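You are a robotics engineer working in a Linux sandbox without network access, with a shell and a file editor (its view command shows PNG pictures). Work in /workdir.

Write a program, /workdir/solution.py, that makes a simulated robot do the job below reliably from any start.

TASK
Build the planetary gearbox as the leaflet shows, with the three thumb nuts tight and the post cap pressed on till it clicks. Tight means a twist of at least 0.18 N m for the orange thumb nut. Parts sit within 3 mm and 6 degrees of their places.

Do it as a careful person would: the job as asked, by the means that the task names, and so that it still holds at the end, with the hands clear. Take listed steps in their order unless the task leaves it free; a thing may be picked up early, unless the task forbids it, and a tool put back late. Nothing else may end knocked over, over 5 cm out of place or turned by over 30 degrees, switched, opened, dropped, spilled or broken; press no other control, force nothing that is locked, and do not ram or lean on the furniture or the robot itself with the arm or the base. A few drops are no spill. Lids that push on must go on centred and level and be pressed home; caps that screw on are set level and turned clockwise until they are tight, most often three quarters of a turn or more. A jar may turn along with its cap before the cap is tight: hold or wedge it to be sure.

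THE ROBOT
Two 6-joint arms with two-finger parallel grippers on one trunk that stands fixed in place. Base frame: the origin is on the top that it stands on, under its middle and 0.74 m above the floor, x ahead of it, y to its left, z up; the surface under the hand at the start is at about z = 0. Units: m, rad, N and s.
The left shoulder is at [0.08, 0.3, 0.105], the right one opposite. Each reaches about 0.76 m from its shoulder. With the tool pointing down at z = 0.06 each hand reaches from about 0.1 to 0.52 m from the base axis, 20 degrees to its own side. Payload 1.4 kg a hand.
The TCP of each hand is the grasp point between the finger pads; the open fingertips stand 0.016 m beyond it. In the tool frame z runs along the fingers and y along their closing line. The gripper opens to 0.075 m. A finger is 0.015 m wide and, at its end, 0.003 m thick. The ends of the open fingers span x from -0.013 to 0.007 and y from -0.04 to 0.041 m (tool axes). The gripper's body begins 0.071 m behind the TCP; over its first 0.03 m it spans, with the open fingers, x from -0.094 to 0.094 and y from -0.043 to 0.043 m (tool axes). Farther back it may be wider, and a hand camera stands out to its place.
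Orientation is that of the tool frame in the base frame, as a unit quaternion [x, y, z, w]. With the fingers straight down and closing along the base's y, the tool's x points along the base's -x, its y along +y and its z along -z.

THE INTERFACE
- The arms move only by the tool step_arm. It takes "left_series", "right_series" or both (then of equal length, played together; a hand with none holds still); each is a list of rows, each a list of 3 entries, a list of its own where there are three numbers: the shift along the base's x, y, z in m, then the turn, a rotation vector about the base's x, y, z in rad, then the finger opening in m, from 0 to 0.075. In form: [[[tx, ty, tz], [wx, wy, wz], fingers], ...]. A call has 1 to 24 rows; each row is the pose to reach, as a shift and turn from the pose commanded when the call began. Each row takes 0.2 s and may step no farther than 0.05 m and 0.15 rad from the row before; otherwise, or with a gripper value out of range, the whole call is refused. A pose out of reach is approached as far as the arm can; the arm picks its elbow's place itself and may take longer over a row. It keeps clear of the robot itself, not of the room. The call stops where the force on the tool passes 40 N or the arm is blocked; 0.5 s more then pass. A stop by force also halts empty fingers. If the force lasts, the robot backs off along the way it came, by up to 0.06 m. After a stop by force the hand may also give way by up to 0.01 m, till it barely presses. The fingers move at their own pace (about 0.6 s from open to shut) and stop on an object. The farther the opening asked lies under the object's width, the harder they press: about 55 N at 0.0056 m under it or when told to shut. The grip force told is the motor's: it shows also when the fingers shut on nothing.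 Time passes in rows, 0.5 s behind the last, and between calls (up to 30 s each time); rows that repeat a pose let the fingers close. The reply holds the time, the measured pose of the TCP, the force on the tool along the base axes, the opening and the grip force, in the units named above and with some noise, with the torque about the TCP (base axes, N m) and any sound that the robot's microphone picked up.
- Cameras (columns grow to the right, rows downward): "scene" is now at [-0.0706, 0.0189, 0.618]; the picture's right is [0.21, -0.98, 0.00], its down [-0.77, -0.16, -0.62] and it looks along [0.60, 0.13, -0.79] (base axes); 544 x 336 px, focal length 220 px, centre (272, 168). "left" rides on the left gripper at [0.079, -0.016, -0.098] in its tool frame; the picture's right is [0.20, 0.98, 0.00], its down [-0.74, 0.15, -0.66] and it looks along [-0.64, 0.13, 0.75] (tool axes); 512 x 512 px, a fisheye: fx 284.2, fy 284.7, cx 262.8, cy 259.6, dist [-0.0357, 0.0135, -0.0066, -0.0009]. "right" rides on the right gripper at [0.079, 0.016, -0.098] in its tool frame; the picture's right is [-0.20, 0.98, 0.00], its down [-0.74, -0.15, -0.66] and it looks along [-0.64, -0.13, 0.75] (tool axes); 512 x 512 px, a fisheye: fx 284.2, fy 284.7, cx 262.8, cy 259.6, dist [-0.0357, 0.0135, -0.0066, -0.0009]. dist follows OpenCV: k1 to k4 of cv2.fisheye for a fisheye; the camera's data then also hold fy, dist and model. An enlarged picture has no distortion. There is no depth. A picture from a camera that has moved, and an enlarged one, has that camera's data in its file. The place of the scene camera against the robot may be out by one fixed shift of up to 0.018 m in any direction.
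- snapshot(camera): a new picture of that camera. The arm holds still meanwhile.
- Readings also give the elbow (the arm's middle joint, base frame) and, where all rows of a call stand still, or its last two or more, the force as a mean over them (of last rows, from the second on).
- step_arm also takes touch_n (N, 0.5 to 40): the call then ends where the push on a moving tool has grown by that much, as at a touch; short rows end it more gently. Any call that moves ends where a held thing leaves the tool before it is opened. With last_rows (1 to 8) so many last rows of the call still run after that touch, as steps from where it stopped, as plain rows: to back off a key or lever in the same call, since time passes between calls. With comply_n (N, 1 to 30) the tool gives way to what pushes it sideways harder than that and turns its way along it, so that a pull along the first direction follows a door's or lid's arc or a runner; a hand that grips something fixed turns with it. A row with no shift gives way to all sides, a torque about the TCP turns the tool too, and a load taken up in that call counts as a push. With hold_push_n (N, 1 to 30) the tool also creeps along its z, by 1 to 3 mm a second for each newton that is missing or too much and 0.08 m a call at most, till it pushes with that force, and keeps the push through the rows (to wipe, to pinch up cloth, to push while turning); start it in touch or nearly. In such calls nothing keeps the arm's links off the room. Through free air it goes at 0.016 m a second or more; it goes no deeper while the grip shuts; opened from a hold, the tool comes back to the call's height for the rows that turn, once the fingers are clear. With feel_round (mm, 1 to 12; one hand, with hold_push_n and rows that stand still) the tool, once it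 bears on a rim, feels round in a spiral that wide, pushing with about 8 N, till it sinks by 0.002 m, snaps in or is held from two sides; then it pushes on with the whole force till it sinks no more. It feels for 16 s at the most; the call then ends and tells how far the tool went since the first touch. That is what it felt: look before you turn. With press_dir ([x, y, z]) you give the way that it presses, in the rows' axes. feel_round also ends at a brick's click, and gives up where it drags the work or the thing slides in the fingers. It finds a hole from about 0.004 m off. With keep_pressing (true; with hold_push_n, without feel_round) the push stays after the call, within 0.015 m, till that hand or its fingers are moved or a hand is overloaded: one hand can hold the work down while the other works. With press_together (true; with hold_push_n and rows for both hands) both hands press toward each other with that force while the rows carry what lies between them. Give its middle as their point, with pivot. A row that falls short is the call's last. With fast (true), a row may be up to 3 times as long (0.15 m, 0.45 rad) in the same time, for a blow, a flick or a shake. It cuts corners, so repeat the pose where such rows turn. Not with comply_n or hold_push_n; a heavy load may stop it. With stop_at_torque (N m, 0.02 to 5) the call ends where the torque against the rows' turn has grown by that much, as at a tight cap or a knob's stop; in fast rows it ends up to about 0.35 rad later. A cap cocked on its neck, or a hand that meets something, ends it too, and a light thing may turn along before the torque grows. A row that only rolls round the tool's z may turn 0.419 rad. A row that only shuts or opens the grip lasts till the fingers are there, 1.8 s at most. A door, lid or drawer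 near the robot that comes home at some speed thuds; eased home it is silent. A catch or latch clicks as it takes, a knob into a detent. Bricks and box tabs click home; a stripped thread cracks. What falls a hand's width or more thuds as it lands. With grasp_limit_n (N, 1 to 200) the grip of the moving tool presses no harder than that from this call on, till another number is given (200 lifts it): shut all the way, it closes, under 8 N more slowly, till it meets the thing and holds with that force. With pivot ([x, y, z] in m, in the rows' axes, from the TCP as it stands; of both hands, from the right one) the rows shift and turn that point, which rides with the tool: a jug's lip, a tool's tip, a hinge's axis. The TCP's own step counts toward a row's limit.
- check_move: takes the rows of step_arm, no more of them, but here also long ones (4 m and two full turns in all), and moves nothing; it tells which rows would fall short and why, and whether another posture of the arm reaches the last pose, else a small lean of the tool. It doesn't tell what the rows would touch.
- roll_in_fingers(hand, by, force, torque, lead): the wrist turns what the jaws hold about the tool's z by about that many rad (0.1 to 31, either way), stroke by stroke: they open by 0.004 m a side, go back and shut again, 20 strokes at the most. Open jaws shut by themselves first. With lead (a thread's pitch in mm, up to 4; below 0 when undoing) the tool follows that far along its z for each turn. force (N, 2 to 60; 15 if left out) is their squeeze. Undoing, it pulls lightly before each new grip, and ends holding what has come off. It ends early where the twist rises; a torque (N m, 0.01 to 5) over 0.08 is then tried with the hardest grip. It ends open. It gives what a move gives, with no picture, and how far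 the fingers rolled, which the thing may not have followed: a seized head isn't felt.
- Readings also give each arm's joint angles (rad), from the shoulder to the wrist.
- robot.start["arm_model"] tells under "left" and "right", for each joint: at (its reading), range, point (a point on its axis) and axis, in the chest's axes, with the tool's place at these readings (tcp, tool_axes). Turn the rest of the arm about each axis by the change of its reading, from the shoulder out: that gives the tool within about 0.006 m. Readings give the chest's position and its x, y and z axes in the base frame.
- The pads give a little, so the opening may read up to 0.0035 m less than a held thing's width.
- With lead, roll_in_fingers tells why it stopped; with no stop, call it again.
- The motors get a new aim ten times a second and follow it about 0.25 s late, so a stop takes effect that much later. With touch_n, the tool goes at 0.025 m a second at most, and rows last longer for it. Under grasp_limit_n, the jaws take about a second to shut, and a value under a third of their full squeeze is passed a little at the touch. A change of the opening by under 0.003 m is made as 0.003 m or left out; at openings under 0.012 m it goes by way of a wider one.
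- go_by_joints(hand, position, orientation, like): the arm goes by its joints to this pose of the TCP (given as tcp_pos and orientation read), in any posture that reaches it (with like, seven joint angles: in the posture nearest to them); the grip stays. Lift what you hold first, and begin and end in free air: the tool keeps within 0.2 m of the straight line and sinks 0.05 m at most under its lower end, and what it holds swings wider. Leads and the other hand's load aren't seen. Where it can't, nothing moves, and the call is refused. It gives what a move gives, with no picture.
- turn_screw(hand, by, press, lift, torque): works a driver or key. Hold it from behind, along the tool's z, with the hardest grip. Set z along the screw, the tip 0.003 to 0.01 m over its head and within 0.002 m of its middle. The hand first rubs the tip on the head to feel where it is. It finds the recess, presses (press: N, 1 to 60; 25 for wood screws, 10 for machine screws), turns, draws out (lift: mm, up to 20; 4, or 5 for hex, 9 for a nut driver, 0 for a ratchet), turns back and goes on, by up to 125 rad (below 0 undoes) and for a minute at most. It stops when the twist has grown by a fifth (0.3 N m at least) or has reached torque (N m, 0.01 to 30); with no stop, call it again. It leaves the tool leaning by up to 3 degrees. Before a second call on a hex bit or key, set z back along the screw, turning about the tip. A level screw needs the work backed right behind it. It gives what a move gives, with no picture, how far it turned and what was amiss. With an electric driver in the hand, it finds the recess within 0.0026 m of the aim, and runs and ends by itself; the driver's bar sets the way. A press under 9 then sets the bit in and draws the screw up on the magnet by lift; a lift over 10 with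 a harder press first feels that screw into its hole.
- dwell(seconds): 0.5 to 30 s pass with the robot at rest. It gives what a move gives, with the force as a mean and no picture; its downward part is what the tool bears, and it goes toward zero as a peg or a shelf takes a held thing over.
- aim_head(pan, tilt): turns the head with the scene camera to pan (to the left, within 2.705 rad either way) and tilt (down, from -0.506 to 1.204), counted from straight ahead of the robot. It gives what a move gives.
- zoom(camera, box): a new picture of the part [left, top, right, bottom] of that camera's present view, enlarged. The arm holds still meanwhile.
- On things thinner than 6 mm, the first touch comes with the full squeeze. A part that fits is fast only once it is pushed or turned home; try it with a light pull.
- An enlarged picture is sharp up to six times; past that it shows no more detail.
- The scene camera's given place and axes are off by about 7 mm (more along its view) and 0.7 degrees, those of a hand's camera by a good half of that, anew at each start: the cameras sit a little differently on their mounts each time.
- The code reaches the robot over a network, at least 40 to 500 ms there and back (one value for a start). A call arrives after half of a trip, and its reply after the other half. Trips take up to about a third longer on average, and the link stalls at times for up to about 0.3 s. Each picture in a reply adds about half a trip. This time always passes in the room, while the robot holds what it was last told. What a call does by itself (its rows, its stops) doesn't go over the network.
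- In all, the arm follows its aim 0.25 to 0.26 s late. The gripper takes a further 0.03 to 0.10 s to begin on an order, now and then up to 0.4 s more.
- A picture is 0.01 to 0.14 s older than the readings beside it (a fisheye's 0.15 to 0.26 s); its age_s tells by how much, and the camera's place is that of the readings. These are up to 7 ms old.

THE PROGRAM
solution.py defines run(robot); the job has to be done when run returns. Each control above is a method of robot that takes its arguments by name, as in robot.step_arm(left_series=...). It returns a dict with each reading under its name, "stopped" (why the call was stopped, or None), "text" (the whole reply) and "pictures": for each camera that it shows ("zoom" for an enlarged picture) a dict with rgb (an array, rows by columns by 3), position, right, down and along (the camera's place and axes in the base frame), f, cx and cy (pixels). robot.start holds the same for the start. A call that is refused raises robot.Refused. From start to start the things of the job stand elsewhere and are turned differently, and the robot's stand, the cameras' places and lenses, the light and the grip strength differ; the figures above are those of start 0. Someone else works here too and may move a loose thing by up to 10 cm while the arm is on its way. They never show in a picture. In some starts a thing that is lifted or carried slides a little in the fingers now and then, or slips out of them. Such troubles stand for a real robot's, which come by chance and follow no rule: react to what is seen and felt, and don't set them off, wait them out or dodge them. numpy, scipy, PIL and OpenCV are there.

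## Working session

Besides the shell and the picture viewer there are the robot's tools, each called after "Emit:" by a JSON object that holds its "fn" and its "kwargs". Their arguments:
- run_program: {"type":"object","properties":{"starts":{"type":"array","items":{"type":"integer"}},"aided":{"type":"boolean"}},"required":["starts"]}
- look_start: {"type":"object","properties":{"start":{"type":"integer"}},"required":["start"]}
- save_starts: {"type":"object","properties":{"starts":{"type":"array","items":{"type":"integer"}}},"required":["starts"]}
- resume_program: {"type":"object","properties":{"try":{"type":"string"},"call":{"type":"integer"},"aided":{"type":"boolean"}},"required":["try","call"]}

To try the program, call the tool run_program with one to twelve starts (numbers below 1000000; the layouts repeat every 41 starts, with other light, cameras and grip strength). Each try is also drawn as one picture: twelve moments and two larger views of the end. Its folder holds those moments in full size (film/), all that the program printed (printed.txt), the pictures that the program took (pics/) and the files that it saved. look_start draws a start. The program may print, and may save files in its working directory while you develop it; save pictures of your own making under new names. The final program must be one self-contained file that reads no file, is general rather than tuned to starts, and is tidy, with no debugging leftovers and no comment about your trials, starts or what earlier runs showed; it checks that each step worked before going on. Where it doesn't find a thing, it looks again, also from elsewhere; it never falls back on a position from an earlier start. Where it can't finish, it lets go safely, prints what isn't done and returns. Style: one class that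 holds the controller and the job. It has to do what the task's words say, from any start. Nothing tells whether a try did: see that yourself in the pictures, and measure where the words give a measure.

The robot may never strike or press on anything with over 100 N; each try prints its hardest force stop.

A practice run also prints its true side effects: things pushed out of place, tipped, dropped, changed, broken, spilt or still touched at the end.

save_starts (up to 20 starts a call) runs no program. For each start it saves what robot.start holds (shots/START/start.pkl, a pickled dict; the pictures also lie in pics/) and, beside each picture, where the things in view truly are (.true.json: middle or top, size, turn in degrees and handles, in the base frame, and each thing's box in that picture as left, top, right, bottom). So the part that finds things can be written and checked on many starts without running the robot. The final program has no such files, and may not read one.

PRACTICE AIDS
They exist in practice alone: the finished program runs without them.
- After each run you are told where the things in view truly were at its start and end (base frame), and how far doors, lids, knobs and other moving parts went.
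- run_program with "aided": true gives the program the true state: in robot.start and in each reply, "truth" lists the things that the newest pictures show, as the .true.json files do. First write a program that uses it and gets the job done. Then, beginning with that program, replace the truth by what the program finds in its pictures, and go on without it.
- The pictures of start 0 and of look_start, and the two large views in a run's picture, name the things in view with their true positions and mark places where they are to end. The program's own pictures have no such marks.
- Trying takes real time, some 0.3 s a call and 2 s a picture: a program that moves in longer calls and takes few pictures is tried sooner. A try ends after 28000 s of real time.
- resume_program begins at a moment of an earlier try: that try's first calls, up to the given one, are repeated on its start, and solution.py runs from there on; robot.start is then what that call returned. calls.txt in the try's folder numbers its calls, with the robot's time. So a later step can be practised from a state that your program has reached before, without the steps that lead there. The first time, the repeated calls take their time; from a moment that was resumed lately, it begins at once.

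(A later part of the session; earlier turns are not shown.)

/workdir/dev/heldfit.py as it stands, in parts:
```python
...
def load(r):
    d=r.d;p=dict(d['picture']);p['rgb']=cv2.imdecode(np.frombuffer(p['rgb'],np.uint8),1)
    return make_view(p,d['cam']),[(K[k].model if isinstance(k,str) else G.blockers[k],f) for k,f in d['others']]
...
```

Emit:
{"fn": "run_program", "kwargs": {"starts": [170,94,96,16,17,18,19,20], "aided": true}}

```text
start 170: the program ran to its end; ended at 1792 s after 2145 calls; force stops 0; side effects: none; picture: runs/037_start170/film.png
truly, at the start (base frame, m): gearbox base middle [0.294, 0.044, 0.045], turned -76.0 degrees; sealed bearing middle [0.155, 0.215, 0.005], turned -125.0 degrees; planet carrier middle [0.148, 0.005, 0.016], turned -105.0 degrees; ring gear middle [0.389, 0.27, 0.024], turned 88.0 degrees; planet gear middle [0.162, 0.127, 0.014], turned 82.0 degrees; planet gear middle [0.285, 0.318, 0.014], turned 77.0 degrees; planet gear middle [0.258, 0.237, 0.014], turned -27.0 degrees; sun gear middle [0.175, -0.102, 0.025], turned 158.0 degrees; three-armed cover middle [0.362, -0.215, 0.004], turned 43.0 degrees; hand crank middle [0.16, -0.194, 0.018], turned 158.0 degrees; orange thumb nut middle [0.436, -0.053, 0.008], turned 125.0 degrees; orange thumb nut middle [0.244, -0.095, 0.008], turned 93.0 degrees; post cap middle [0.331, -0.087, 0.008], turned 28.0 degrees; driver module middle [0.395, -0.383, 0.019], turned -90.0 degrees; driver module middle [0.345, -0.383, 0.019], turned -90.0 degrees; driver module middle [0.295, -0.383, 0.019], turned -90.0 degrees
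truly, at the end (base frame, m): gearbox base middle [0.297, 0.045, 0.045], turned -79.0 degrees; planet carrier middle [0.282, 0.042, 0.035], turned -81.0 degrees; ring gear middle [0.283, 0.049, 0.034], turned 41.0 degrees; planet gear middle [0.259, 0.038, 0.041], turned 70.0 degrees; planet gear middle [0.299, 0.071, 0.041], turned -48.0 degrees; planet gear middle [0.308, 0.02, 0.041], turned -107.0 degrees; sun gear middle [0.289, 0.043, 0.052], turned -171.0 degrees; three-armed cover middle [0.279, 0.055, 0.062], turned 41.0 degrees; hand crank middle [0.291, 0.029, 0.086], turned -81.0 degrees; orange thumb nut middle [0.268, -0.015, 0.074], turned -174.0 degrees; orange thumb nut middle [0.248, 0.09, 0.074], turned 68.0 degrees; orange thumb nut middle [0.35, 0.055, 0.074], turned -2.0 degrees; post cap middle [0.289, 0.044, 0.087], turned 39.0 degrees; driver module middle [0.345, -0.383, 0.019], turned -90.0 degrees; driver module middle [0.395, -0.383, 0.019], turned -90.0 degrees; driver module middle [0.295, -0.383, 0.019], turned -90.0 degrees
the planet is not where it was
there is no free way for the right arm
The gearbox is built.

start 94: the program ran to its end; ended at 1606 s after 1624 calls; force stops 0; side effects: none; picture: runs/037_start94/film.png
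truly, at the start (base frame, m): gearbox base middle [0.379, 0.14, 0.045], turned -56.0 degrees; sealed bearing middle [0.267, 0.411, 0.005], turned 96.0 degrees; planet carrier middle [0.282, 0.328, 0.016], turned -79.0 degrees; ring gear middle [0.445, 0.349, 0.024], turned 69.0 degrees; planet gear middle [0.196, 0.478, 0.014], turned 149.0 degrees; planet gear middle [0.143, 0.169, 0.014], turned 14.0 degrees; planet gear middle [0.249, 0.08, 0.014], turned 178.0 degrees; sun gear middle [0.127, 0.02, 0.025], turned 119.0 degrees; three-armed cover middle [0.469, -0.05, 0.004], turned -91.0 degrees; hand crank middle [0.275, -0.044, 0.018], turned 30.0 degrees; orange thumb nut middle [0.252, -0.124, 0.008], turned 31.0 degrees; orange thumb nut middle [0.356, -0.036, 0.008], turned 140.0 degrees; orange thumb nut middle [0.184, 0.051, 0.008], turned 92.0 degrees; terminal plug middle [0.395, -0.298, 0.019], turned -90.0 degrees; yellow fuse middle [0.445, -0.298, 0.017], turned -90.0 degrees; plug-in relay middle [0.345, -0.298, 0.019], turned -90.0 degrees
truly, at the end (base frame, m): gearbox base middle [0.379, 0.14, 0.045], turned -57.0 degrees; planet carrier middle [0.366, 0.131, 0.035], turned -57.0 degrees; ring gear middle [0.365, 0.138, 0.034], turned 63.0 degrees; planet gear middle [0.371, 0.165, 0.041], turned 94.0 degrees; planet gear middle [0.399, 0.122, 0.041], turned 94.0 degrees; planet gear middle [0.347, 0.118, 0.041], turned 95.0 degrees; sun gear middle [0.372, 0.135, 0.052], turned -146.0 degrees; three-armed cover middle [0.385, 0.143, 0.062], turned -57.0 degrees; hand crank middle [0.38, 0.123, 0.086], turned -57.0 degrees; orange thumb nut middle [0.375, 0.073, 0.074], turned -45.0 degrees; orange thumb nut middle [0.424, 0.169,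 0.074], turned 149.0 degrees; orange thumb nut middle [0.316, 0.163, 0.074], turned 137.0 degrees; post cap middle [0.372, 0.135, 0.087], turned 88.0 degrees; plug-in relay middle [0.345, -0.298, 0.019], turned -90.0 degrees; terminal plug middle [0.395, -0.298, 0.019], turned -90.0 degrees; red fuse middle [0.295, -0.298, 0.017], turned -90.0 degrees
The gearbox is built.

start 96: the program ran to its end; ended at 1692 s after 1577 calls; force stops 0; side effects: none; picture: runs/037_start96/film.png
truly, at the start (base frame, m): gearbox base middle [0.322, 0.262, 0.045], turned 176.0 degrees; sealed bearing middle [0.101, 0.501, 0.005], turned 20.0 degrees; planet carrier middle [0.275, 0.446, 0.016], turned 37.0 degrees; ring gear middle [0.432, 0.489, 0.024], turned -21.0 degrees; planet gear middle [0.433, 0.353, 0.014], turned -161.0 degrees; planet gear middle [0.175, 0.413, 0.014], turned -164.0 degrees; planet gear middle [0.206, 0.592, 0.014], turned 28.0 degrees; sun gear middle [0.188, 0.349, 0.025], turned 178.0 degrees; three-armed cover middle [0.457, 0.076, 0.004], turned -83.0 degrees; hand crank middle [0.154, 0.115, 0.018], turned -86.0 degrees; orange thumb nut middle [0.146, 0.224, 0.008], turned 150.0 degrees; orange thumb nut middle [0.159, 0.051, 0.008], turned -104.0 degrees; orange thumb nut middle [0.31, 0.096, 0.008], turned 31.0 degrees; post cap middle [0.496, 0.315, 0.008], turned -135.0 degrees; fan cover middle [0.46, -0.368, 0.034], turned -90.0 degrees; terminal plug middle [0.395, -0.198, 0.019], turned -90.0 degrees
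truly, at the end (base frame, m): gearbox base middle [0.329, 0.274, 0.045], turned 162.0 degrees; sealed bearing middle [0.332, 0.282, 0.015], turned -30.0 degrees; planet carrier middle [0.337, 0.277, 0.035], turned 41.0 degrees; ring gear middle [0.339, 0.284, 0.034], turned -78.0 degrees; planet gear middle [0.342, 0.311, 0.041], turned -138.0 degrees; planet gear middle [0.303, 0.276, 0.041], turned 133.0 degrees; planet gear middle [0.352, 0.26, 0.041], turned -108.0 degrees; sun gear middle [0.332, 0.283, 0.052], turned 73.0 degrees; three-armed cover middle [0.321, 0.294, 0.062], turned 42.0 degrees; hand crank middle [0.318, 0.287, 0.086], turned 163.0 degrees; orange thumb nut middle [0.392, 0.296, 0.074], turned -176.0 degrees; orange thumb nut middle [0.29, 0.328, 0.074], turned 25.0 degrees; orange thumb nut middle [0.313, 0.224, 0.074], turned -24.0 degrees; post cap middle [0.332, 0.283, 0.087], turned 117.0 degrees; fan cover middle [0.46, -0.368, 0.034], turned -90.0 degrees; controller base middle [0.31, -0.368, 0.025], turned -90.0 degrees
The gearbox is built.

start 16: the program ran to its end; ended at 1739 s after 1620 calls; force stops 0; side effects: none; picture: runs/037_start16/film.png
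truly, at the start (base frame, m): gearbox base middle [0.354, 0.009, 0.045], turned -174.0 degrees; sealed bearing middle [0.422, 0.271, 0.005], turned 59.0 degrees; planet carrier middle [0.332, 0.186, 0.016], turned 15.0 degrees; ring gear middle [0.269, 0.33, 0.024], turned 118.0 degrees; planet gear middle [0.142, 0.081, 0.014], turned -40.0 degrees; planet gear middle [0.25, 0.125, 0.014], turned 140.0 degrees; planet gear middle [0.483, 0.159, 0.014], turned 63.0 degrees; sun gear middle [0.452, -0.122, 0.025], turned -105.0 degrees; three-armed cover middle [0.273, -0.176, 0.004], turned 87.0 degrees; hand crank middle [0.487, 0.088, 0.018], turned -139.0 degrees; orange thumb nut middle [0.387, -0.211, 0.008], turned 124.0 degrees; orange thumb nut middle [0.214, -0.044, 0.008], turned -147.0 degrees; orange thumb nut middle [0.169, -0.16, 0.008], turned 180.0 degrees; post cap middle [0.506, -0.054, 0.008], turned -157.0 degrees; driver module middle [0.395, -0.383, 0.019], turned -90.0 degrees; driver module middle [0.445, -0.383, 0.019], turned -90.0 degrees
truly, at the end (base frame, m): gearbox base middle [0.354, 0.011, 0.045], turned -172.0 degrees; planet carrier middle [0.347, 0.015, 0.034], turned -53.0 degrees; ring gear middle [0.36, 0.025, 0.034], turned -52.0 degrees; planet gear middle [0.381, 0.008, 0.04], turned 70.0 degrees; planet gear middle [0.349, 0.049, 0.04], turned 97.0 degrees; planet gear middle [0.33, 0.001, 0.04], turned 5.0 degrees; sun gear middle [0.353, 0.019, 0.052], turned -80.0 degrees; three-armed cover middle [0.339, 0.025, 0.062], turned 68.0 degrees; hand crank middle [0.339, 0.016, 0.086], turned -170.0 degrees; orange thumb nut middle [0.402, 0.058, 0.074], turned 109.0 degrees; orange thumb nut middle [0.361, -0.042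, 0.074], turned -162.0 degrees; orange thumb nut middle [0.295, 0.043, 0.074], turned -174.0 degrees; post cap middle [0.353, 0.019, 0.087], turned -148.0 degrees; driver module middle [0.345, -0.383, 0.019], turned -90.0 degrees; driver module middle [0.395, -0.383, 0.019], turned -90.0 degrees; driver module middle [0.295, -0.383, 0.019], turned -90.0 degrees
the planet is not where it was
the crank is not where it was
The gearbox is built.

start 17: the program ran to its end; ended at 2171 s after 2099 calls; force stops 0; side effects: none; picture: runs/037_start17/film.png
truly, at the start (base frame, m): gearbox base middle [0.31, 0.267, 0.045], turned -90.0 degrees; sealed bearing middle [0.234, 0.519, 0.005], turned 2.0 degrees; planet carrier middle [0.176, 0.158, 0.016], turned 161.0 degrees; ring gear middle [0.427, 0.496, 0.024], turned 93.0 degrees; planet gear middle [0.277, 0.467, 0.014], turned 173.0 degrees; planet gear middle [0.438, 0.351, 0.014], turned -76.0 degrees; planet gear middle [0.44, 0.605, 0.014], turned -86.0 degrees; sun gear middle [0.285, 0.063, 0.025], turned -128.0 degrees; three-armed cover middle [0.472, 0.096, 0.004], turned 94.0 degrees; hand crank middle [0.069, 0.159, 0.018], turned 143.0 degrees; orange thumb nut middle [0.106, 0.003, 0.008], turned 116.0 degrees; orange thumb nut middle [0.36, 0.108, 0.008], turned -84.0 degrees; orange thumb nut middle [0.295, 0.119, 0.008], turned 123.0 degrees; post cap middle [0.364, 0.02, 0.008], turned 31.0 degrees; fan cover middle [0.46, -0.368, 0.034], turned -90.0 degrees; terminal plug middle [0.395, -0.198, 0.019], turned -90.0 degrees
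truly, at the end (base frame, m): gearbox base middle [0.308, 0.265, 0.045], turned -90.0 degrees; sealed bearing middle [0.299, 0.265, 0.015], turned -46.0 degrees; planet carrier middle [0.303, 0.271, 0.035], turned 149.0 degrees; ring gear middle [0.295, 0.272, 0.034], turned 30.0 degrees; planet gear middle [0.314, 0.239, 0.041], turned 121.0 degrees; planet gear middle [0.27, 0.265, 0.041], turned -89.0 degrees; planet gear middle [0.315, 0.291, 0.041], turned 152.0 degrees; sun gear middle [0.3, 0.265, 0.052], turned 179.0 degrees; three-armed cover middle [0.292, 0.279, 0.062], turned 30.0 degrees; hand crank middle [0.299, 0.251, 0.086], turned -91.0 degrees; orange thumb nut middle [0.268, 0.212, 0.074], turned 52.0 degrees; orange thumb nut middle [0.268, 0.319, 0.074], turned -102.0 degrees; orange thumb nut middle [0.361, 0.265, 0.074], turned 116.0 degrees; post cap middle [0.299, 0.265, 0.087], turned 16.0 degrees; fan cover middle [0.46, -0.368, 0.034], turned -90.0 degrees; controller base middle [0.31, -0.368, 0.025], turned -90.0 degrees
the planet is not where it was
there is no free way for the left arm
there is no free way for the left arm
The gearbox is built.

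start 18: the program ran to its end; ended at 2052 s after 1751 calls; force stops 0; side effects: none; picture: runs/037_start18/film.png
truly, at the start (base frame, m): gearbox base middle [0.372, 0.05, 0.045], turned -4.0 degrees; sealed bearing middle [0.439, 0.413, 0.005], turned -25.0 degrees; planet carrier middle [0.218, 0.298, 0.016], turned 168.0 degrees; ring gear middle [0.443, 0.266, 0.024], turned 76.0 degrees; planet gear middle [0.33, 0.285, 0.014], turned -19.0 degrees; planet gear middle [0.271, 0.4, 0.014], turned 90.0 degrees; planet gear middle [0.268, 0.224, 0.014], turned -167.0 degrees; sun gear middle [0.185, 0.209, 0.025], turned -35.0 degrees; three-armed cover middle [0.437, -0.167, 0.004], turned 94.0 degrees; hand crank middle [0.161, 0.106, 0.018], turned -130.0 degrees; orange thumb nut middle [0.517, -0.276, 0.008], turned -171.0 degrees; orange thumb nut middle [0.278, -0.118, 0.008], turned 102.0 degrees; orange thumb nut middle [0.159, -0.027, 0.008], turned -149.0 degrees; post cap middle [0.498, -0.025, 0.008], turned 178.0 degrees; driver module middle [0.395, -0.333, 0.019], turned -90.0 degrees; driver module middle [0.445, -0.333, 0.019], turned -90.0 degrees
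truly, at the end (base frame, m): gearbox base middle [0.36, 0.03, 0.045], turned 12.0 degrees; sealed bearing middle [0.362, 0.021, 0.015], turned -14.0 degrees; planet carrier middle [0.368, 0.026, 0.035], turned 132.0 degrees; ring gear middle [0.36, 0.029, 0.034], turned 12.0 degrees; planet gear middle [0.384, 0.041, 0.04], turned -21.0 degrees; planet gear middle [0.333, 0.03, 0.041], turned 100.0 degrees; planet gear middle [0.369, -0.008, 0.041], turned 101.0 degrees; sun gear middle [0.362, 0.021, 0.052], turned -74.0 degrees; three-armed cover middle [0.35, 0.011, 0.062], turned 132.0 degrees; hand crank middle [0.376, 0.026, 0.086], turned 16.0 degrees; orange thumb nut middle [0.421, 0.002, 0.074], turned -155.0 degrees; orange thumb nut middle [0.349, 0.082, 0.074], turned 128.0 degrees; orange thumb nut middle [0.316, -0.021, 0.074], turned -129.0 degrees; post cap middle [0.362, 0.021, 0.087], turned 177.0 degrees; driver module middle [0.345, -0.333, 0.019], turned -90.0 degrees
the ring is not where it was
the cover slipped out of the fingers
the base is not where it was
The gearbox is built.

start 19: the program ran to its end; ended at 2032 s after 2161 calls; force stops 0; side effects: none; picture: runs/037_start19/film.png
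truly, at the start (base frame, m): gearbox base middle [0.272, 0.024, 0.045], turned -88.0 degrees; sealed bearing middle [0.148, 0.237, 0.005], turned -32.0 degrees; planet carrier middle [0.275, 0.164, 0.016], turned -86.0 degrees; ring gear middle [0.403, 0.247, 0.024], turned -90.0 degrees; planet gear middle [0.097, 0.041, 0.014], turned -9.0 degrees; planet gear middle [0.271, 0.329, 0.014], turned -100.0 degrees; planet gear middle [0.081, 0.162, 0.014], turned 105.0 degrees; sun gear middle [0.197, -0.2, 0.025], turned 158.0 degrees; three-armed cover middle [0.304, -0.168, 0.004], turned 78.0 degrees; hand crank middle [0.395, 0.064, 0.018], turned -81.0 degrees; orange thumb nut middle [0.119, -0.119, 0.008], turned -56.0 degrees; orange thumb nut middle [0.455, -0.055, 0.008], turned 154.0 degrees; orange thumb nut middle [0.413, -0.201, 0.008], turned -127.0 degrees; post cap middle [0.372, 0.38, 0.008], turned 152.0 degrees; driver module middle [0.395, -0.383, 0.019], turned -90.0 degrees; driver module middle [0.345, -0.383, 0.019], turned -90.0 degrees
truly, at the end (base frame, m): gearbox base middle [0.277, 0.023, 0.045], turned -91.0 degrees; ring gear middle [0.276, 0.022, 0.034], turned -92.0 degrees; planet gear middle [0.238, 0.022, 0.041], turned 28.0 degrees; planet gear middle [0.283, -0.004, 0.041], turned -152.0 degrees; planet gear middle [0.283, 0.048, 0.041], turned -153.0 degrees; sun gear middle [0.268, 0.022, 0.052], turned -179.0 degrees; three-armed cover middle [0.26, 0.036, 0.062], turned 29.0 degrees; hand crank middle [0.268, 0.008, 0.086], turned -89.0 degrees; orange thumb nut middle [0.33, 0.021, 0.074], turned 12.0 degrees; orange thumb nut middle [0.238, 0.077, 0.074], turned 72.0 degrees; orange thumb nut middle [0.236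, -0.03, 0.074], turned -89.0 degrees; post cap middle [0.268, 0.023, 0.087], turned 14.0 degrees; driver module middle [0.345, -0.383, 0.019], turned -90.0 degrees; driver module middle [0.395, -0.383, 0.019], turned -90.0 degrees; driver module middle [0.295, -0.383, 0.019], turned -90.0 degrees; driver module middle [0.245, -0.383, 0.019], turned -90.0 degrees
the grip on the ring failed
right arm: a pose was out of reach
The gearbox is built.

start 20: the program crashed; ended at 849 s after 822 calls; force stops 0; side effects: none; picture: runs/037_start20/film.png
truly, at the start (base frame, m): gearbox base middle [0.369, 0.256, 0.045], turned -83.0 degrees; sealed bearing middle [0.205, 0.152, 0.005], turned 154.0 degrees; planet carrier middle [0.471, 0.425, 0.016], turned -3.0 degrees; ring gear middle [0.446, 0.554, 0.024], turned -16.0 degrees; planet gear middle [0.257, 0.585, 0.014], turned 157.0 degrees; planet gear middle [0.079, 0.446, 0.014], turned 14.0 degrees; planet gear middle [0.502, 0.331, 0.014], turned 30.0 degrees; sun gear middle [0.104, 0.115, 0.025], turned 49.0 degrees; three-armed cover middle [0.352, 0.077, 0.004], turned 171.0 degrees; hand crank middle [0.401, -0.067, 0.018], turned -10.0 degrees; orange thumb nut middle [0.318, -0.028, 0.008], turned -148.0 degrees; orange thumb nut middle [0.251, 0.318, 0.008], turned -118.0 degrees; orange thumb nut middle [0.074, 0.057, 0.008], turned 132.0 degrees; post cap middle [0.405, 0.403, 0.008], turned -15.0 degrees; fan cover middle [0.46, -0.368, 0.034], turned -90.0 degrees; terminal plug middle [0.395, -0.198, 0.019], turned -90.0 degrees
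truly, at the end (base frame, m): gearbox base middle [0.369, 0.256, 0.045], turned -83.0 degrees; sealed bearing middle [0.36, 0.255, 0.015], turned -171.0 degrees; planet carrier middle [0.353, 0.254, 0.035], turned -83.0 degrees; ring gear middle [0.368, 0.256, 0.034], turned -83.0 degrees; planet gear middle [0.257, 0.585, 0.014], turned 157.0 degrees; planet gear middle [0.182, 0.508, 0.014], turned 5.0 degrees; planet gear middle [0.331, 0.251, 0.04], turned 37.0 degrees; sun gear middle [0.104, 0.115, 0.025], turned 49.0 degrees; three-armed cover middle [0.352, 0.077, 0.004], turned 171.0 degrees; hand crank middle [0.401, -0.067, 0.018], turned -10.0 degrees; orange thumb nut middle [0.318, -0.028, 0.008], turned -148.0 degrees; orange thumb nut middle [0.251, 0.318, 0.008], turned -118.0 degrees; orange thumb nut middle [0.074, 0.057, 0.008], turned 132.0 degrees; post cap middle [0.405, 0.403, 0.008], turned -15.0 degrees; leaflet middle [0.661, 0.237, 0.133], turned -90.0 degrees; driver module middle [0.445, -0.133, 0.019], turned -90.0 degrees
the grip on the ring failed
the planet slipped out of the fingers
no hand can take the planet to its place
no hand can take the planet to its place
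no hand can take the planet to its place
no hand can take the planet to its place
no hand can take the planet to its place
no hand can take the planet to its place
Traceback (most recent call last):
  File "solution.py", line 4, in run
    try: g.build()
         ~~~~~~~^^
  File "/tmp/built_10967.py", line 2053, in build
    self.mount(*step)
    ~~~~~~~~~~^^^^^^^
  File "<string>", line 32, in mount
  File "/tmp/built_10967.py", line 2009, in mount
    self.back_off()
    ~~~~~~~~~~~~~^^
  File "/tmp/built_10967.py", line 1997, in back_off
    self.rest()
    ~~~~~~~~~^^
  File "/tmp/built_10967.py", line 1168, in rest
    self.ask('dwell', seconds=0.5)
    ~~~~~~~~^^^^^^^^^^^^^^^^^^^^^^
  File "<string>", line 34, in ask
RuntimeError: dev guard
```

```bash
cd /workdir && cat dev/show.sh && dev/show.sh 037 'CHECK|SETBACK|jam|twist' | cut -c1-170
```

```text
#!/bin/bash
# usage: show.sh RUN pattern
for R in $(ls -d /workdir/runs/$1 /workdir/runs/$1_* 2>/dev/null); do echo "== $(basename $R)"; grep -E "$2" $R/notes.txt | cut -c1-${3:-140}; done
== 037_start16
67 CHECKPOINT bearing t= 83.3 real 87.73 cpu 8.76
97 jam -0.002589
110 jam -0.002463
149 CHECKPOINT carrier t= 174.3 real 192 cpu 11.3
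201 CHECKPOINT ring t= 234 real 255.7 cpu 13.08
291 CHECKPOINT planet t= 303.8 real 343.1 cpu 15.41
339 CHECKPOINT planet t= 356.5 real 407.2 cpu 19.37
384 CHECKPOINT planet t= 412 real 479.5 cpu 23.46
477 SETBACK the planet is not where it was
700 CHECKPOINT sun t= 505 real 640.8 cpu 32.85
752 CHECKPOINT cover t= 565.6 real 784.7 cpu 36.31
798 CHECKPOINT nut t= 614.8 real 853.9 cpu 38.24
1043 CHECKPOINT nut t= 967.2 real 1757 cpu 45.31
1259 CHECKPOINT nut t= 1306 real 2548 cpu 52.23
1514 CHECKPOINT crank t= 1604 real 3339 cpu 58.95
1554 SETBACK the crank is not where it was
1579 CHECKPOINT cap t= 1688 real 3485 cpu 69.63
1620 CHECKPOINT END t= 1738 real 3555 cpu 72.37
== 037_start17
86 CHECKPOINT bearing t= 148.5 real 121.3 cpu 8.911
124 jam -0.0008583
161 CHECKPOINT carrier t= 240.5 real 221.9 cpu 11.12
247 CHECKPOINT ring t= 316.5 real 302.6 cpu 13.15
320 jam -0.0009939
359 CHECKPOINT planet t= 426.1 real 430.5 cpu 18.03
425 CHECKPOINT planet t= 495.6 real 523.4 cpu 23.3
472 CHECKPOINT planet t= 557.4 real 598.4 cpu 27.17
476 SETBACK the planet is not where it was
527 CHECKPOINT sun t= 641.2 real 723.2 cpu 37.54
586 CHECKPOINT cover t= 713.9 real 904.7 cpu 39.98
622 jam -0.0009477
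635 jam -0.001156
658 jam -0.000876
684 CHECKPOINT nut t= 834.6 real 1087 cpu 48.17
846 CHECKPOINT nut t= 1149 real 1842 cpu 58.04
1057 CHECKPOINT nut t= 1478 real 2555 cpu 63.5
1278 SETBACK there is no free way for the left arm
1502 SETBACK there is no free way for the left arm
1742 jam -0.00118
1898 CHECKPOINT crank t= 1999 real 3580 cpu 80.58
2026 jam -0.0007589
2051 CHECKPOINT cap t= 2110 real 3813 cpu 87.45
2099 CHECKPOINT END t= 2171 real 3865 cpu 90.81
== 037_start170
76 CHECKPOINT bearing t= 96.4 real 95.62 cpu 8.251
207 CHECKPOINT carrier t= 166.1 real 192.1 cpu 10.63
302 CHECKPOINT ring t= 230.6 real 266.6 cpu 12.95
361 CHECKPOINT planet t= 290.5 real 337.8 cpu 15.5
493 CHECKPOINT planet t= 354.1 real 426.3 cpu 21.28
541 SETBACK the planet is not where it was
589 CHECKPOINT planet t= 421.8 real 514.7 cpu 28.74
667 CHECKPOINT sun t= 485.1 real 607.8 cpu 36.06
794 CHECKPOINT cover t= 550.9 real 734.2 cpu 39.43
847 CHECKPOINT nut t= 605.3 real 825 cpu 41.94
1039 CHECKPOINT nut t= 908.4 real 1584 cpu 47.32
1080 jam -0.00124
1093 jam -0.0002642
1106 jam -0.0007306
1258 CHECKPOINT nut t= 1242 real 2412 cpu 55.07
1775 SETBACK there is no free way for the right arm
1967 CHECKPOINT crank t= 1665 real 3254 cpu 81.36
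2085 CHECKPOINT cap t= 1726 real 3420 cpu 86.91
2145 CHECKPOINT END t= 1792 real 3534 cpu 91.76
== 037_start18
228 CHECKPOINT bearing t= 308.4 real 258.1 cpu 18.53
286 CHECKPOINT carrier t= 380.3 real 334.1 cpu 20.47
364 CHECKPOINT ring t= 444.1 real 399.2 cpu 22.4
369 SETBACK the ring is not where it was
442 CHECKPOINT planet t= 527 real 515.3 cpu 27.99
522 CHECKPOINT planet t= 596.9 real 602.3 cpu 33.76
569 CHECKPOINT planet t= 651.3 real 680.9 cpu 37.09
628 CHECKPOINT sun t= 708.4 real 766.4 cpu 41.01
812 CHECKPOINT cover t= 795.2 real 921.5 cpu 45.09
826 SETBACK the cover slipped out of the fingers
862 jam -0.001242
896 CHECKPOINT nut t= 890.7 real 1040 cpu 50.34
1064 CHECKPOINT nut t= 1184 real 1759 cpu 55.8
1304 SETBACK the base is not where it was
1361 CHECKPOINT nut t= 1528 real 2535 cpu 69.17
1392 jam -0.0009359
1619 CHECKPOINT crank t= 1920 real 3499 cpu 79.23
1705 CHECKPOINT cap t= 1994 real 3623 cpu 85.19
1751 CHECKPOINT END t= 2052 real 3750 cpu 87.14
== 037_start19
72 CHECKPOINT bearing t= 95.1 real 93.43 cpu 7.343
202 CHECKPOINT carrier t= 173.9 real 189.5 cpu 10.14
263 CHECKPOINT ring t= 238 real 259.1 cpu 11.94
291 SETBACK the grip on the ring failed
367 CHECKPOINT planet t= 333.8 real 373.3 cpu 16.59
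589 jam -0.003095
627 CHECKPOINT planet t= 443.4 real 537.8 cpu 25.3
854 SETBACK right arm: a pose was out of reach
961 CHECKPOINT planet t= 664.8 real 813.3 cpu 55.72
1096 jam -0.003339
1133 CHECKPOINT sun t= 771.3 real 983.2 cpu 65.72
1305 CHECKPOINT cover t= 858.1 real 1171 cpu 69.51
1349 CHECKPOINT nut t= 908.7 real 1248 cpu 71.55
1659 CHECKPOINT nut t= 1236 real 2064 cpu 83.17
1835 CHECKPOINT nut t= 1540 real 2719 cpu 89.4
2029 CHECKPOINT crank t= 1861 real 3535 cpu 95.25
2061 jam -0.0001055
2074 jam 8.817e-05
2087 jam -0.0004425
2111 CHECKPOINT cap t= 1968 real 3785 cpu 101.8
2161 CHECKPOINT END t= 2032 real 3856 cpu 103.6
== 037_start20
76 CHECKPOINT bearing t= 101.8 real 99.41 cpu 8.25
177 CHECKPOINT carrier t= 168.2 real 182.4 cpu 10.79
228 CHECKPOINT ring t= 226.8 real 243.2 cpu 12.87
247 SETBACK the grip on the ring failed
323 CHECKPOINT planet t= 322.3 real 349.3 cpu 17.85
372 CHECKPOINT planet t= 374.1 real 412.6 cpu 21.97
496 SETBACK the planet slipped out of the fingers
808 SETBACK no hand can take the planet to its place
811 SETBACK no hand can take the planet to its place
814 SETBACK no hand can take the planet to its place
817 SETBACK no hand can take the planet to its place
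819 SETBACK no hand can take the planet to its place
822 SETBACK no hand can take the planet to its place
822 CHECKPOINT END t= 847.3 real 968.1 cpu 158.1
== 037_start94
69 CHECKPOINT bearing t= 92 real 84.73 cpu 8.466
136 CHECKPOINT carrier t= 155.3 real 157.8 cpu 10.43
202 CHECKPOINT ring t= 219.1 real 231.9 cpu 12.33
255 CHECKPOINT planet t= 275.7 real 303.5 cpu 14.78
307 CHECKPOINT planet t= 331.5 real 374.7 cpu 18.96
502 CHECKPOINT planet t= 395.3 real 478.2 cpu 24.13
566 CHECKPOINT sun t= 448.1 real 549.5 cpu 27.93
806 CHECKPOINT cover t= 520.4 real 688.6 cpu 32.41
846 jam -0.0007989
872 CHECKPOINT nut t= 587.4 real 785.6 cpu 36.27
919 jam -0.001654
1077 CHECKPOINT nut t= 902.5 real 1572 cpu 42.33
1185 jam -0.0001271
1329 CHECKPOINT nut t= 1204 real 2311 cpu 50.83
1513 CHECKPOINT crank t= 1509 real 3015 cpu 57.96
1553 CHECKPOINT cap t= 1553 real 3108 cpu 61.52
1624 CHECKPOINT END t= 1606 real 3198 cpu 63.8
== 037_start96
74 CHECKPOINT bearing t= 111.9 real 101.6 cpu 7.795
160 CHECKPOINT carrier t= 182.8 real 175.6 cpu 9.833
213 CHECKPOINT ring t= 243.5 real 235.3 cpu 11.54
273 CHECKPOINT planet t= 305.4 real 310.8 cpu 14.15
320 CHECKPOINT planet t= 359.1 real 368.8 cpu 17.45
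465 CHECKPOINT planet t= 429.4 real 453.5 cpu 21.98
510 CHECKPOINT sun t= 487.7 real 528.3 cpu 25.32
665 CHECKPOINT cover t= 568.1 real 677.1 cpu 28.52
716 CHECKPOINT nut t= 627.4 real 747.3 cpu 30.6
884 CHECKPOINT nut t= 918.3 real 1449 cpu 35.98
1167 CHECKPOINT nut t= 1238 real 2287 cpu 43.94
1432 CHECKPOINT crank t= 1554 real 2971 cpu 49.81
1511 jam 2.338e-05
1533 CHECKPOINT cap t= 1634 real 3150 cpu 55.34
1577 CHECKPOINT END t= 1692 real 3240 cpu 57.47
```

```bash
cd /workdir && cat dev/tr.py dev/offline.py; ls dev; python - <<'E'
import pickle
L=pickle.load(open('runs/037_start94/log.pkl','rb'))
for fn,kw,r in L[::-1]:
    if r.get('truth'):
        for t in r['truth']: print(t)
        break
E
```

```text
import pickle,sys,numpy as np,glob
run,a,b,name=sys.argv[1],int(sys.argv[2]),int(sys.argv[3]),sys.argv[4]
L=pickle.load(open('/workdir/runs/%s/log.pkl'%run,'rb'))
off=int(sys.argv[5]) if len(sys.argv)>5 else 0
N={}
for l in open('/workdir/runs/%s/notes.txt'%run): N.setdefault(int(l.split()[0]),[]).append(l.split(' ',1)[1].strip())
for i in range(a,b+1):
    fn,kw,r=L[i-off];T=r.get('truth') or []
    base=[t for t in T if t['name']=='gearbox base'];p=[t for t in T if name in t['name']]
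    p=max(p,key=lambda t:t['centre'][2]) if p else None
    f=lambda t:'%4.0f %4.0f %3.0f y%4.0f t%d'%(*np.array(t['centre'][:2])*1e3,t['foot_top_z'][0]*1e3,t['yaw'],t['tilt']) if t else '-'
    print(i,fn[:5],'B',f(base[0] if base else None),'| P',f(p),'|',(N.get(i) or [''])[0][:80])
exec(open('/workdir/dev/harness.py').read())
import io
class Fake:
    Refused=RuntimeError
    def __init__(s,start): s.start=start;s.log=[0];s.offset=0;s.notes=io.StringIO();s.fits=io.BytesIO();s.t0=time.time();s.t=0
def offline(run,n):
    d=pickle.load(open('/workdir/runs/%s/states.pkl'%run,'rb'));g=Dev(Fake(d['start']));g.restore(d[n]);g.barred=lambda arm,postures,opening:np.zeros(len(postures),bool);return g
__pycache__
an1.py
bias.py
bias2.py
bias3.py
bias4.py
bias5.py
cal1.py
cal2.py
cal3.py
colstat.py
drops.py
ed.py
findtest.py
fitbase.py
fitkin.py
fits.py
fitshape.py
grid.py
gripview.py
guard.py
guard2.py
harness.py
heldfit.py
heldz.py
kin.py
labview.py
lag.py
lg.py
lib.py
mkset.py
mkviews.py
mkviews7.py
mont.py
offline.py
rec.py
shapes.py
show.sh
stub_full.py
tints.py
topple.py
tr.py
views.py
{'name': 'gearbox base', 'centre': [0.379, 0.14, 0.045], 'size': [0.14, 0.134, 0.089], 'yaw': -57.0, 'tilt': 0, 'foot_top_z': [0.0, 0.089]}
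{'name': 'sealed bearing', 'centre': [0.372, 0.135, 0.015], 'size': [0.03, 0.03, 0.009], 'yaw': 38.0, 'tilt': 0, 'foot_top_z': [0.01, 0.019]}
{'name': 'planet carrier', 'centre': [0.366, 0.131, 0.035], 'size': [0.068, 0.061, 0.031], 'yaw': -57.0, 'tilt': 0, 'foot_top_z': [0.019, 0.05]}
{'name': 'ring gear', 'centre': [0.365, 0.138, 0.034], 'size': [0.124, 0.126, 0.048], 'yaw': 63.0, 'tilt': 0, 'foot_top_z': [0.01, 0.058]}
{'name': 'planet gear', 'centre': [0.371, 0.165, 0.041], 'size': [0.034, 0.034, 0.027], 'yaw': 94.0, 'tilt': 0, 'foot_top_z': [0.027, 0.054]}
{'name': 'planet gear', 'centre': [0.399, 0.122, 0.041], 'size': [0.034, 0.034, 0.027], 'yaw': 94.0, 'tilt': 0, 'foot_top_z': [0.027, 0.054]}
{'name': 'planet gear', 'centre': [0.347, 0.118, 0.041], 'size': [0.034, 0.034, 0.027], 'yaw': 95.0, 'tilt': 0, 'foot_top_z': [0.027, 0.054]}
{'name': 'sun gear', 'centre': [0.372, 0.135, 0.052], 'size': [0.033, 0.033, 0.05], 'yaw': -146.0, 'tilt': 0, 'foot_top_z': [0.027, 0.077]}
{'name': 'three-armed cover', 'centre': [0.385, 0.143, 0.062], 'size': [0.126, 0.112, 0.008], 'yaw': -57.0, 'tilt': 0, 'foot_top_z': [0.058, 0.066]}
{'name': 'hand crank', 'centre': [0.38, 0.123, 0.086], 'size': [0.058, 0.031, 0.036], 'yaw': -57.0, 'tilt': 3, 'foot_top_z': [0.066, 0.105]}
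{'name': 'orange thumb nut', 'centre': [0.375, 0.073, 0.074], 'size': [0.025, 0.024, 0.016], 'yaw': -45.0, 'tilt': 0, 'foot_top_z': [0.066, 0.082]}
{'name': 'orange thumb nut', 'centre': [0.424, 0.169, 0.074], 'size': [0.025, 0.024, 0.016], 'yaw': 149.0, 'tilt': 0, 'foot_top_z': [0.066, 0.082]}
{'name': 'orange thumb nut', 'centre': [0.316, 0.163, 0.074], 'size': [0.025, 0.024, 0.016], 'yaw': 137.0, 'tilt': 0, 'foot_top_z': [0.066, 0.082]}
{'name': 'post cap', 'centre': [0.372, 0.135, 0.087], 'size': [0.02, 0.02, 0.015], 'yaw': 88.0, 'tilt': 0, 'foot_top_z': [0.079, 0.094]}
{'name': 'plug-in relay', 'centre': [0.345, -0.298, 0.019], 'size': [0.015, 0.019, 0.023], 'yaw': -90.0, 'tilt': 0, 'foot_top_z': [0.007, 0.03]}
{'name': 'terminal plug', 'centre': [0.395, -0.298, 0.019], 'size': [0.012, 0.016, 0.024], 'yaw': -90.0, 'tilt': 0, 'foot_top_z': [0.007, 0.031]}
```

```bash
cd /workdir && ls runs/037_start20 && sed -n '/^372 CHECK/,$p' runs/037_start20/notes.txt | cut -c1-200 | head -60; python dev/tr.py 037_start20 485 500 planet
```

```text
calls.txt
film
film.png
fits.pkl
log.pkl
notes.txt
pics
printed.txt
solution.py
states.pkl
372 CHECKPOINT planet t= 374.1 real 412.6 cpu 21.97
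480 plan planet left 0.5164 (375.0 230.5 26.5 y-112.6 t0.0) (75.1 444.5 -0.0 y13.4 t0.0) (75.4 444.0 31.9 y118.4 t171.4) 0
483 examine planet  (76.8 444.4 0.0 y13.8 t0.0) 0.5837  0.5032 0.35
492 at pick planet [0.1 0.2 -0.2|0.1 0.2 -0.1]
493 width planet -0.0017
496 SETBACK the planet slipped out of the fingers
502 examine planet  (178.5 507.8 0.0 y15.8 t0.0) 0.1635  0.1014 0.35
502 examine planet  (178.0 497.9 16.6 y70.6 t90.0) 0.1812  0.1409 0.42
502 examine planet  (187.9 491.7 16.6 y136.2 t90.0) 0.1226  0.102 0.42
502 examine planet  (187.0 507.7 16.6 y-128.8 t90.0) 0.1461  0.1516 0.42
502 examine planet  (179.4 511.2 16.6 y-109.3 t90.0) 0.211  0.1448 0.42
502 examine planet  (176.4 493.7 16.6 y-15.1 t90.0) 0.1651  0.1782 0.42
502 examine planet  (183.3 499.6 16.6 y51.1 t90.0) 0.1581  0.1172 0.42
502 examine planet  (178.8 495.0 20.5 y75.8 t118.4) 0.3426  0.3279 0.42
502 examine planet  (180.3 496.0 20.5 y108.3 t118.4) 0.1878  0.08127 0.42
502 examine planet  (183.7 515.4 20.5 y-135.3 t118.4) 0.1897  0.1516 0.42
502 examine planet  (183.3 516.4 20.5 y-132.2 t118.4) 0.1672  0.1352 0.42
502 examine planet  (170.9 503.0 20.5 y-49.7 t118.4) 0.1604  0.1081 0.42
502 examine planet  (177.6 494.9 20.5 y16.2 t118.4) 0.1799  0.1116 0.42
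502 examine planet  (179.6 499.2 27.0 y166.0 t180.0) 0.1961  0.1235 0.42
506 base base  (356.1 253.1 -0.1 y-82.7 t0.0) 0.7472  [-0.5 -1.4 -0.1|-0.0 0.0 -0.2]
507 swing carrier  (356.5 253.0 18.9 y-83.3 t0.0) 0.7434  [0.4 -0.1 0.0|0.0 0.0 0.0]
507 on pin planet  (374.6 229.2 30.4 y-66.6 t0.3) 0.1597  [0.2 0.1 4.0|-0.2 0.1 16.1]
508 swing carrier  (356.5 253.1 18.9 y-83.3 t0.0) 0.7452  [0.4 -0.0 0.0|-0.0 0.0 0.0]
508 on pin planet  (374.5 229.3 43.5 y-62.2 t0.1) 0.1825  [0.1 0.1 17.0|-0.0 0.1 20.6]
511 base base  (356.7 254.0 0.5 y-82.6 t0.1) 0.7579  [0.6 0.9 0.5|-0.0 -0.0 0.1]
512 swing carrier  (357.0 253.9 19.5 y-83.1 t0.1) 0.8184  [0.3 -0.1 0.0|-0.0 0.0 0.1]
512 on pin planet  (374.6 230.0 22.7 y-66.7 t0.3) 0.08774  [-0.3 -0.1 -4.3|0.1 0.3 15.9]
513 swing carrier  (357.0 253.9 19.5 y-83.2 t0.1) 0.8129  [0.3 -0.1 0.0|0.0 0.0 -0.0]
513 on pin planet  (375.5 229.6 51.4 y-61.1 t0.0) 0.1138  [0.5 -0.5 24.4|0.0 0.1 21.6]
517 examine planet  (174.0 509.9 -0.0 y16.5 t0.0) 0.1369  0.07602 0.35
517 examine planet  (177.9 501.1 16.6 y84.3 t90.0) 0.2156  0.1969 0.42
517 examine planet  (190.9 502.3 16.6 y120.3 t90.0) 0.1437  0.07622 0.42
517 examine planet  (179.4 516.2 16.6 y-128.8 t90.0) 0.1509  0.1191 0.42
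517 examine planet  (177.6 515.1 16.6 y-102.5 t90.0) 0.2134  0.1986 0.42
517 examine planet  (169.2 519.0 16.6 y-66.1 t90.0) 0.1655  0.1207 0.42
517 examine planet  (180.2 499.9 16.6 y51.1 t90.0) 0.1784  0.1171 0.42
517 examine planet  (178.4 494.9 20.5 y74.4 t118.4) 0.3188  0.311 0.42
517 examine planet  (175.6 499.4 20.5 y105.0 t118.4) 0.1344  0.1093 0.42
517 examine planet  (190.4 498.5 20.5 y175.5 t118.4) 0.1686  0.1278 0.42
517 examine planet  (175.4 521.3 20.5 y-93.7 t118.4) 0.1732  0.168 0.42
517 examine planet  (172.4 518.2 20.5 y-74.6 t118.4) 0.148  0.1552 0.42
517 examine planet  (175.9 496.4 20.5 y42.1 t118.4) 0.1984  0.128 0.42
517 examine planet  (185.3 506.2 27.0 y-135.0 t180.0) 0.1183  0.05433 0.42
518 examine planet  (129.9 220.5 0.0 y21.6 t0.0) 0.09995  0.0803 0.35
518 examine planet  (141.3 229.0 16.6 y-176.8 t90.0) 0.1518  0.08416 0.42
518 examine planet  (133.1 236.8 16.6 y-109.0 t90.0) 0.1194  0.09722 0.42
518 examine planet  (112.6 227.5 16.6 y-12.9 t90.0) 0.1061  0.06819 0.42
518 examine planet  (113.5 227.7 16.6 y1.4 t90.0) 0.08131  0.08799 0.42
518 examine planet  (134.9 215.0 16.6 y88.4 t90.0) 0.1366  0.09667 0.42
518 examine planet  (138.7 225.1 16.6 y164.6 t90.0) 0.09565  0.04484 0.42
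518 examine planet  (130.2 244.0 20.5 y-94.8 t118.4) 0.08135  0.08571 0.42
518 examine planet  (129.2 246.1 20.5 y-91.7 t118.4) 0.09853  0.07533 0.42
518 examine planet  (112.8 229.4 20.5 y2.4 t118.4) 0.1024  0.06301 0.42
518 examine planet  (113.9 229.6 20.5 y41.8 t118.4) 0.09499  0.0909 0.42
518 examine planet  (123.0 237.7 20.5 y143.7 t118.4) 0.1122  0.07588 0.42
518 examine planet  (123.5 238.2 20.5 y148.0 t118.4) 0.09876  0.07296 0.42
518 examine planet  (127.0 227.4 27.0 y166.0 t180.0) 0.09805  0.07309 0.42
522 examine planet  (579.5 316.9 -0.0 y4.6 t0.0) 0.1728  0.05302 0.35
522 examine planet  (569.6 321.5 16.6 y-83.1 t90.0) 0.1768  0.1166 0.42
485 check B  369  256   0 y -83 t0 | P  331  251  27 y  37 t0 | 
486 step_ B  369  256   0 y -83 t0 | P  331  251  27 y  37 t0 | 
487 step_ B  369  256   0 y -83 t0 | P  331  251  27 y  37 t0 | 
488 step_ B  369  256   0 y -83 t0 | P  331  251  27 y  37 t0 | 
489 step_ B  369  256   0 y -83 t0 | P  331  251  27 y  37 t0 | 
490 step_ B  369  256   0 y -83 t0 | P  331  251  27 y  37 t0 | 
491 step_ B  369  256   0 y -83 t0 | P  331  251  27 y  37 t0 | 
492 step_ B  369  256   0 y -83 t0 | P  331  251  27 y  37 t0 | at pick planet [0.1 0.2 -0.2|0.1 0.2 -0.1]
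493 step_ B  369  256   0 y -83 t0 | P  331  251  27 y  37 t0 | width planet -0.0017
494 step_ B  369  256   0 y -83 t0 | P   80  446  60 y  14 t0 | 
495 check B  369  256   0 y -83 t0 | P   80  445  60 y  14 t0 | 
496 step_ B  369  256   0 y -83 t0 | P  331  251  27 y  37 t0 | SETBACK the planet slipped out of the fingers
497 step_ B  369  256   0 y -83 t0 | P  331  251  27 y  37 t0 | 
498 step_ B  369  256   0 y -83 t0 | P  331  251  27 y  37 t0 | 
499 step_ B  369  256   0 y -83 t0 | P  331  251  27 y  37 t0 | 
500 dwell B  369  256   0 y -83 t0 | P  331  251  27 y  37 t0 | 
```

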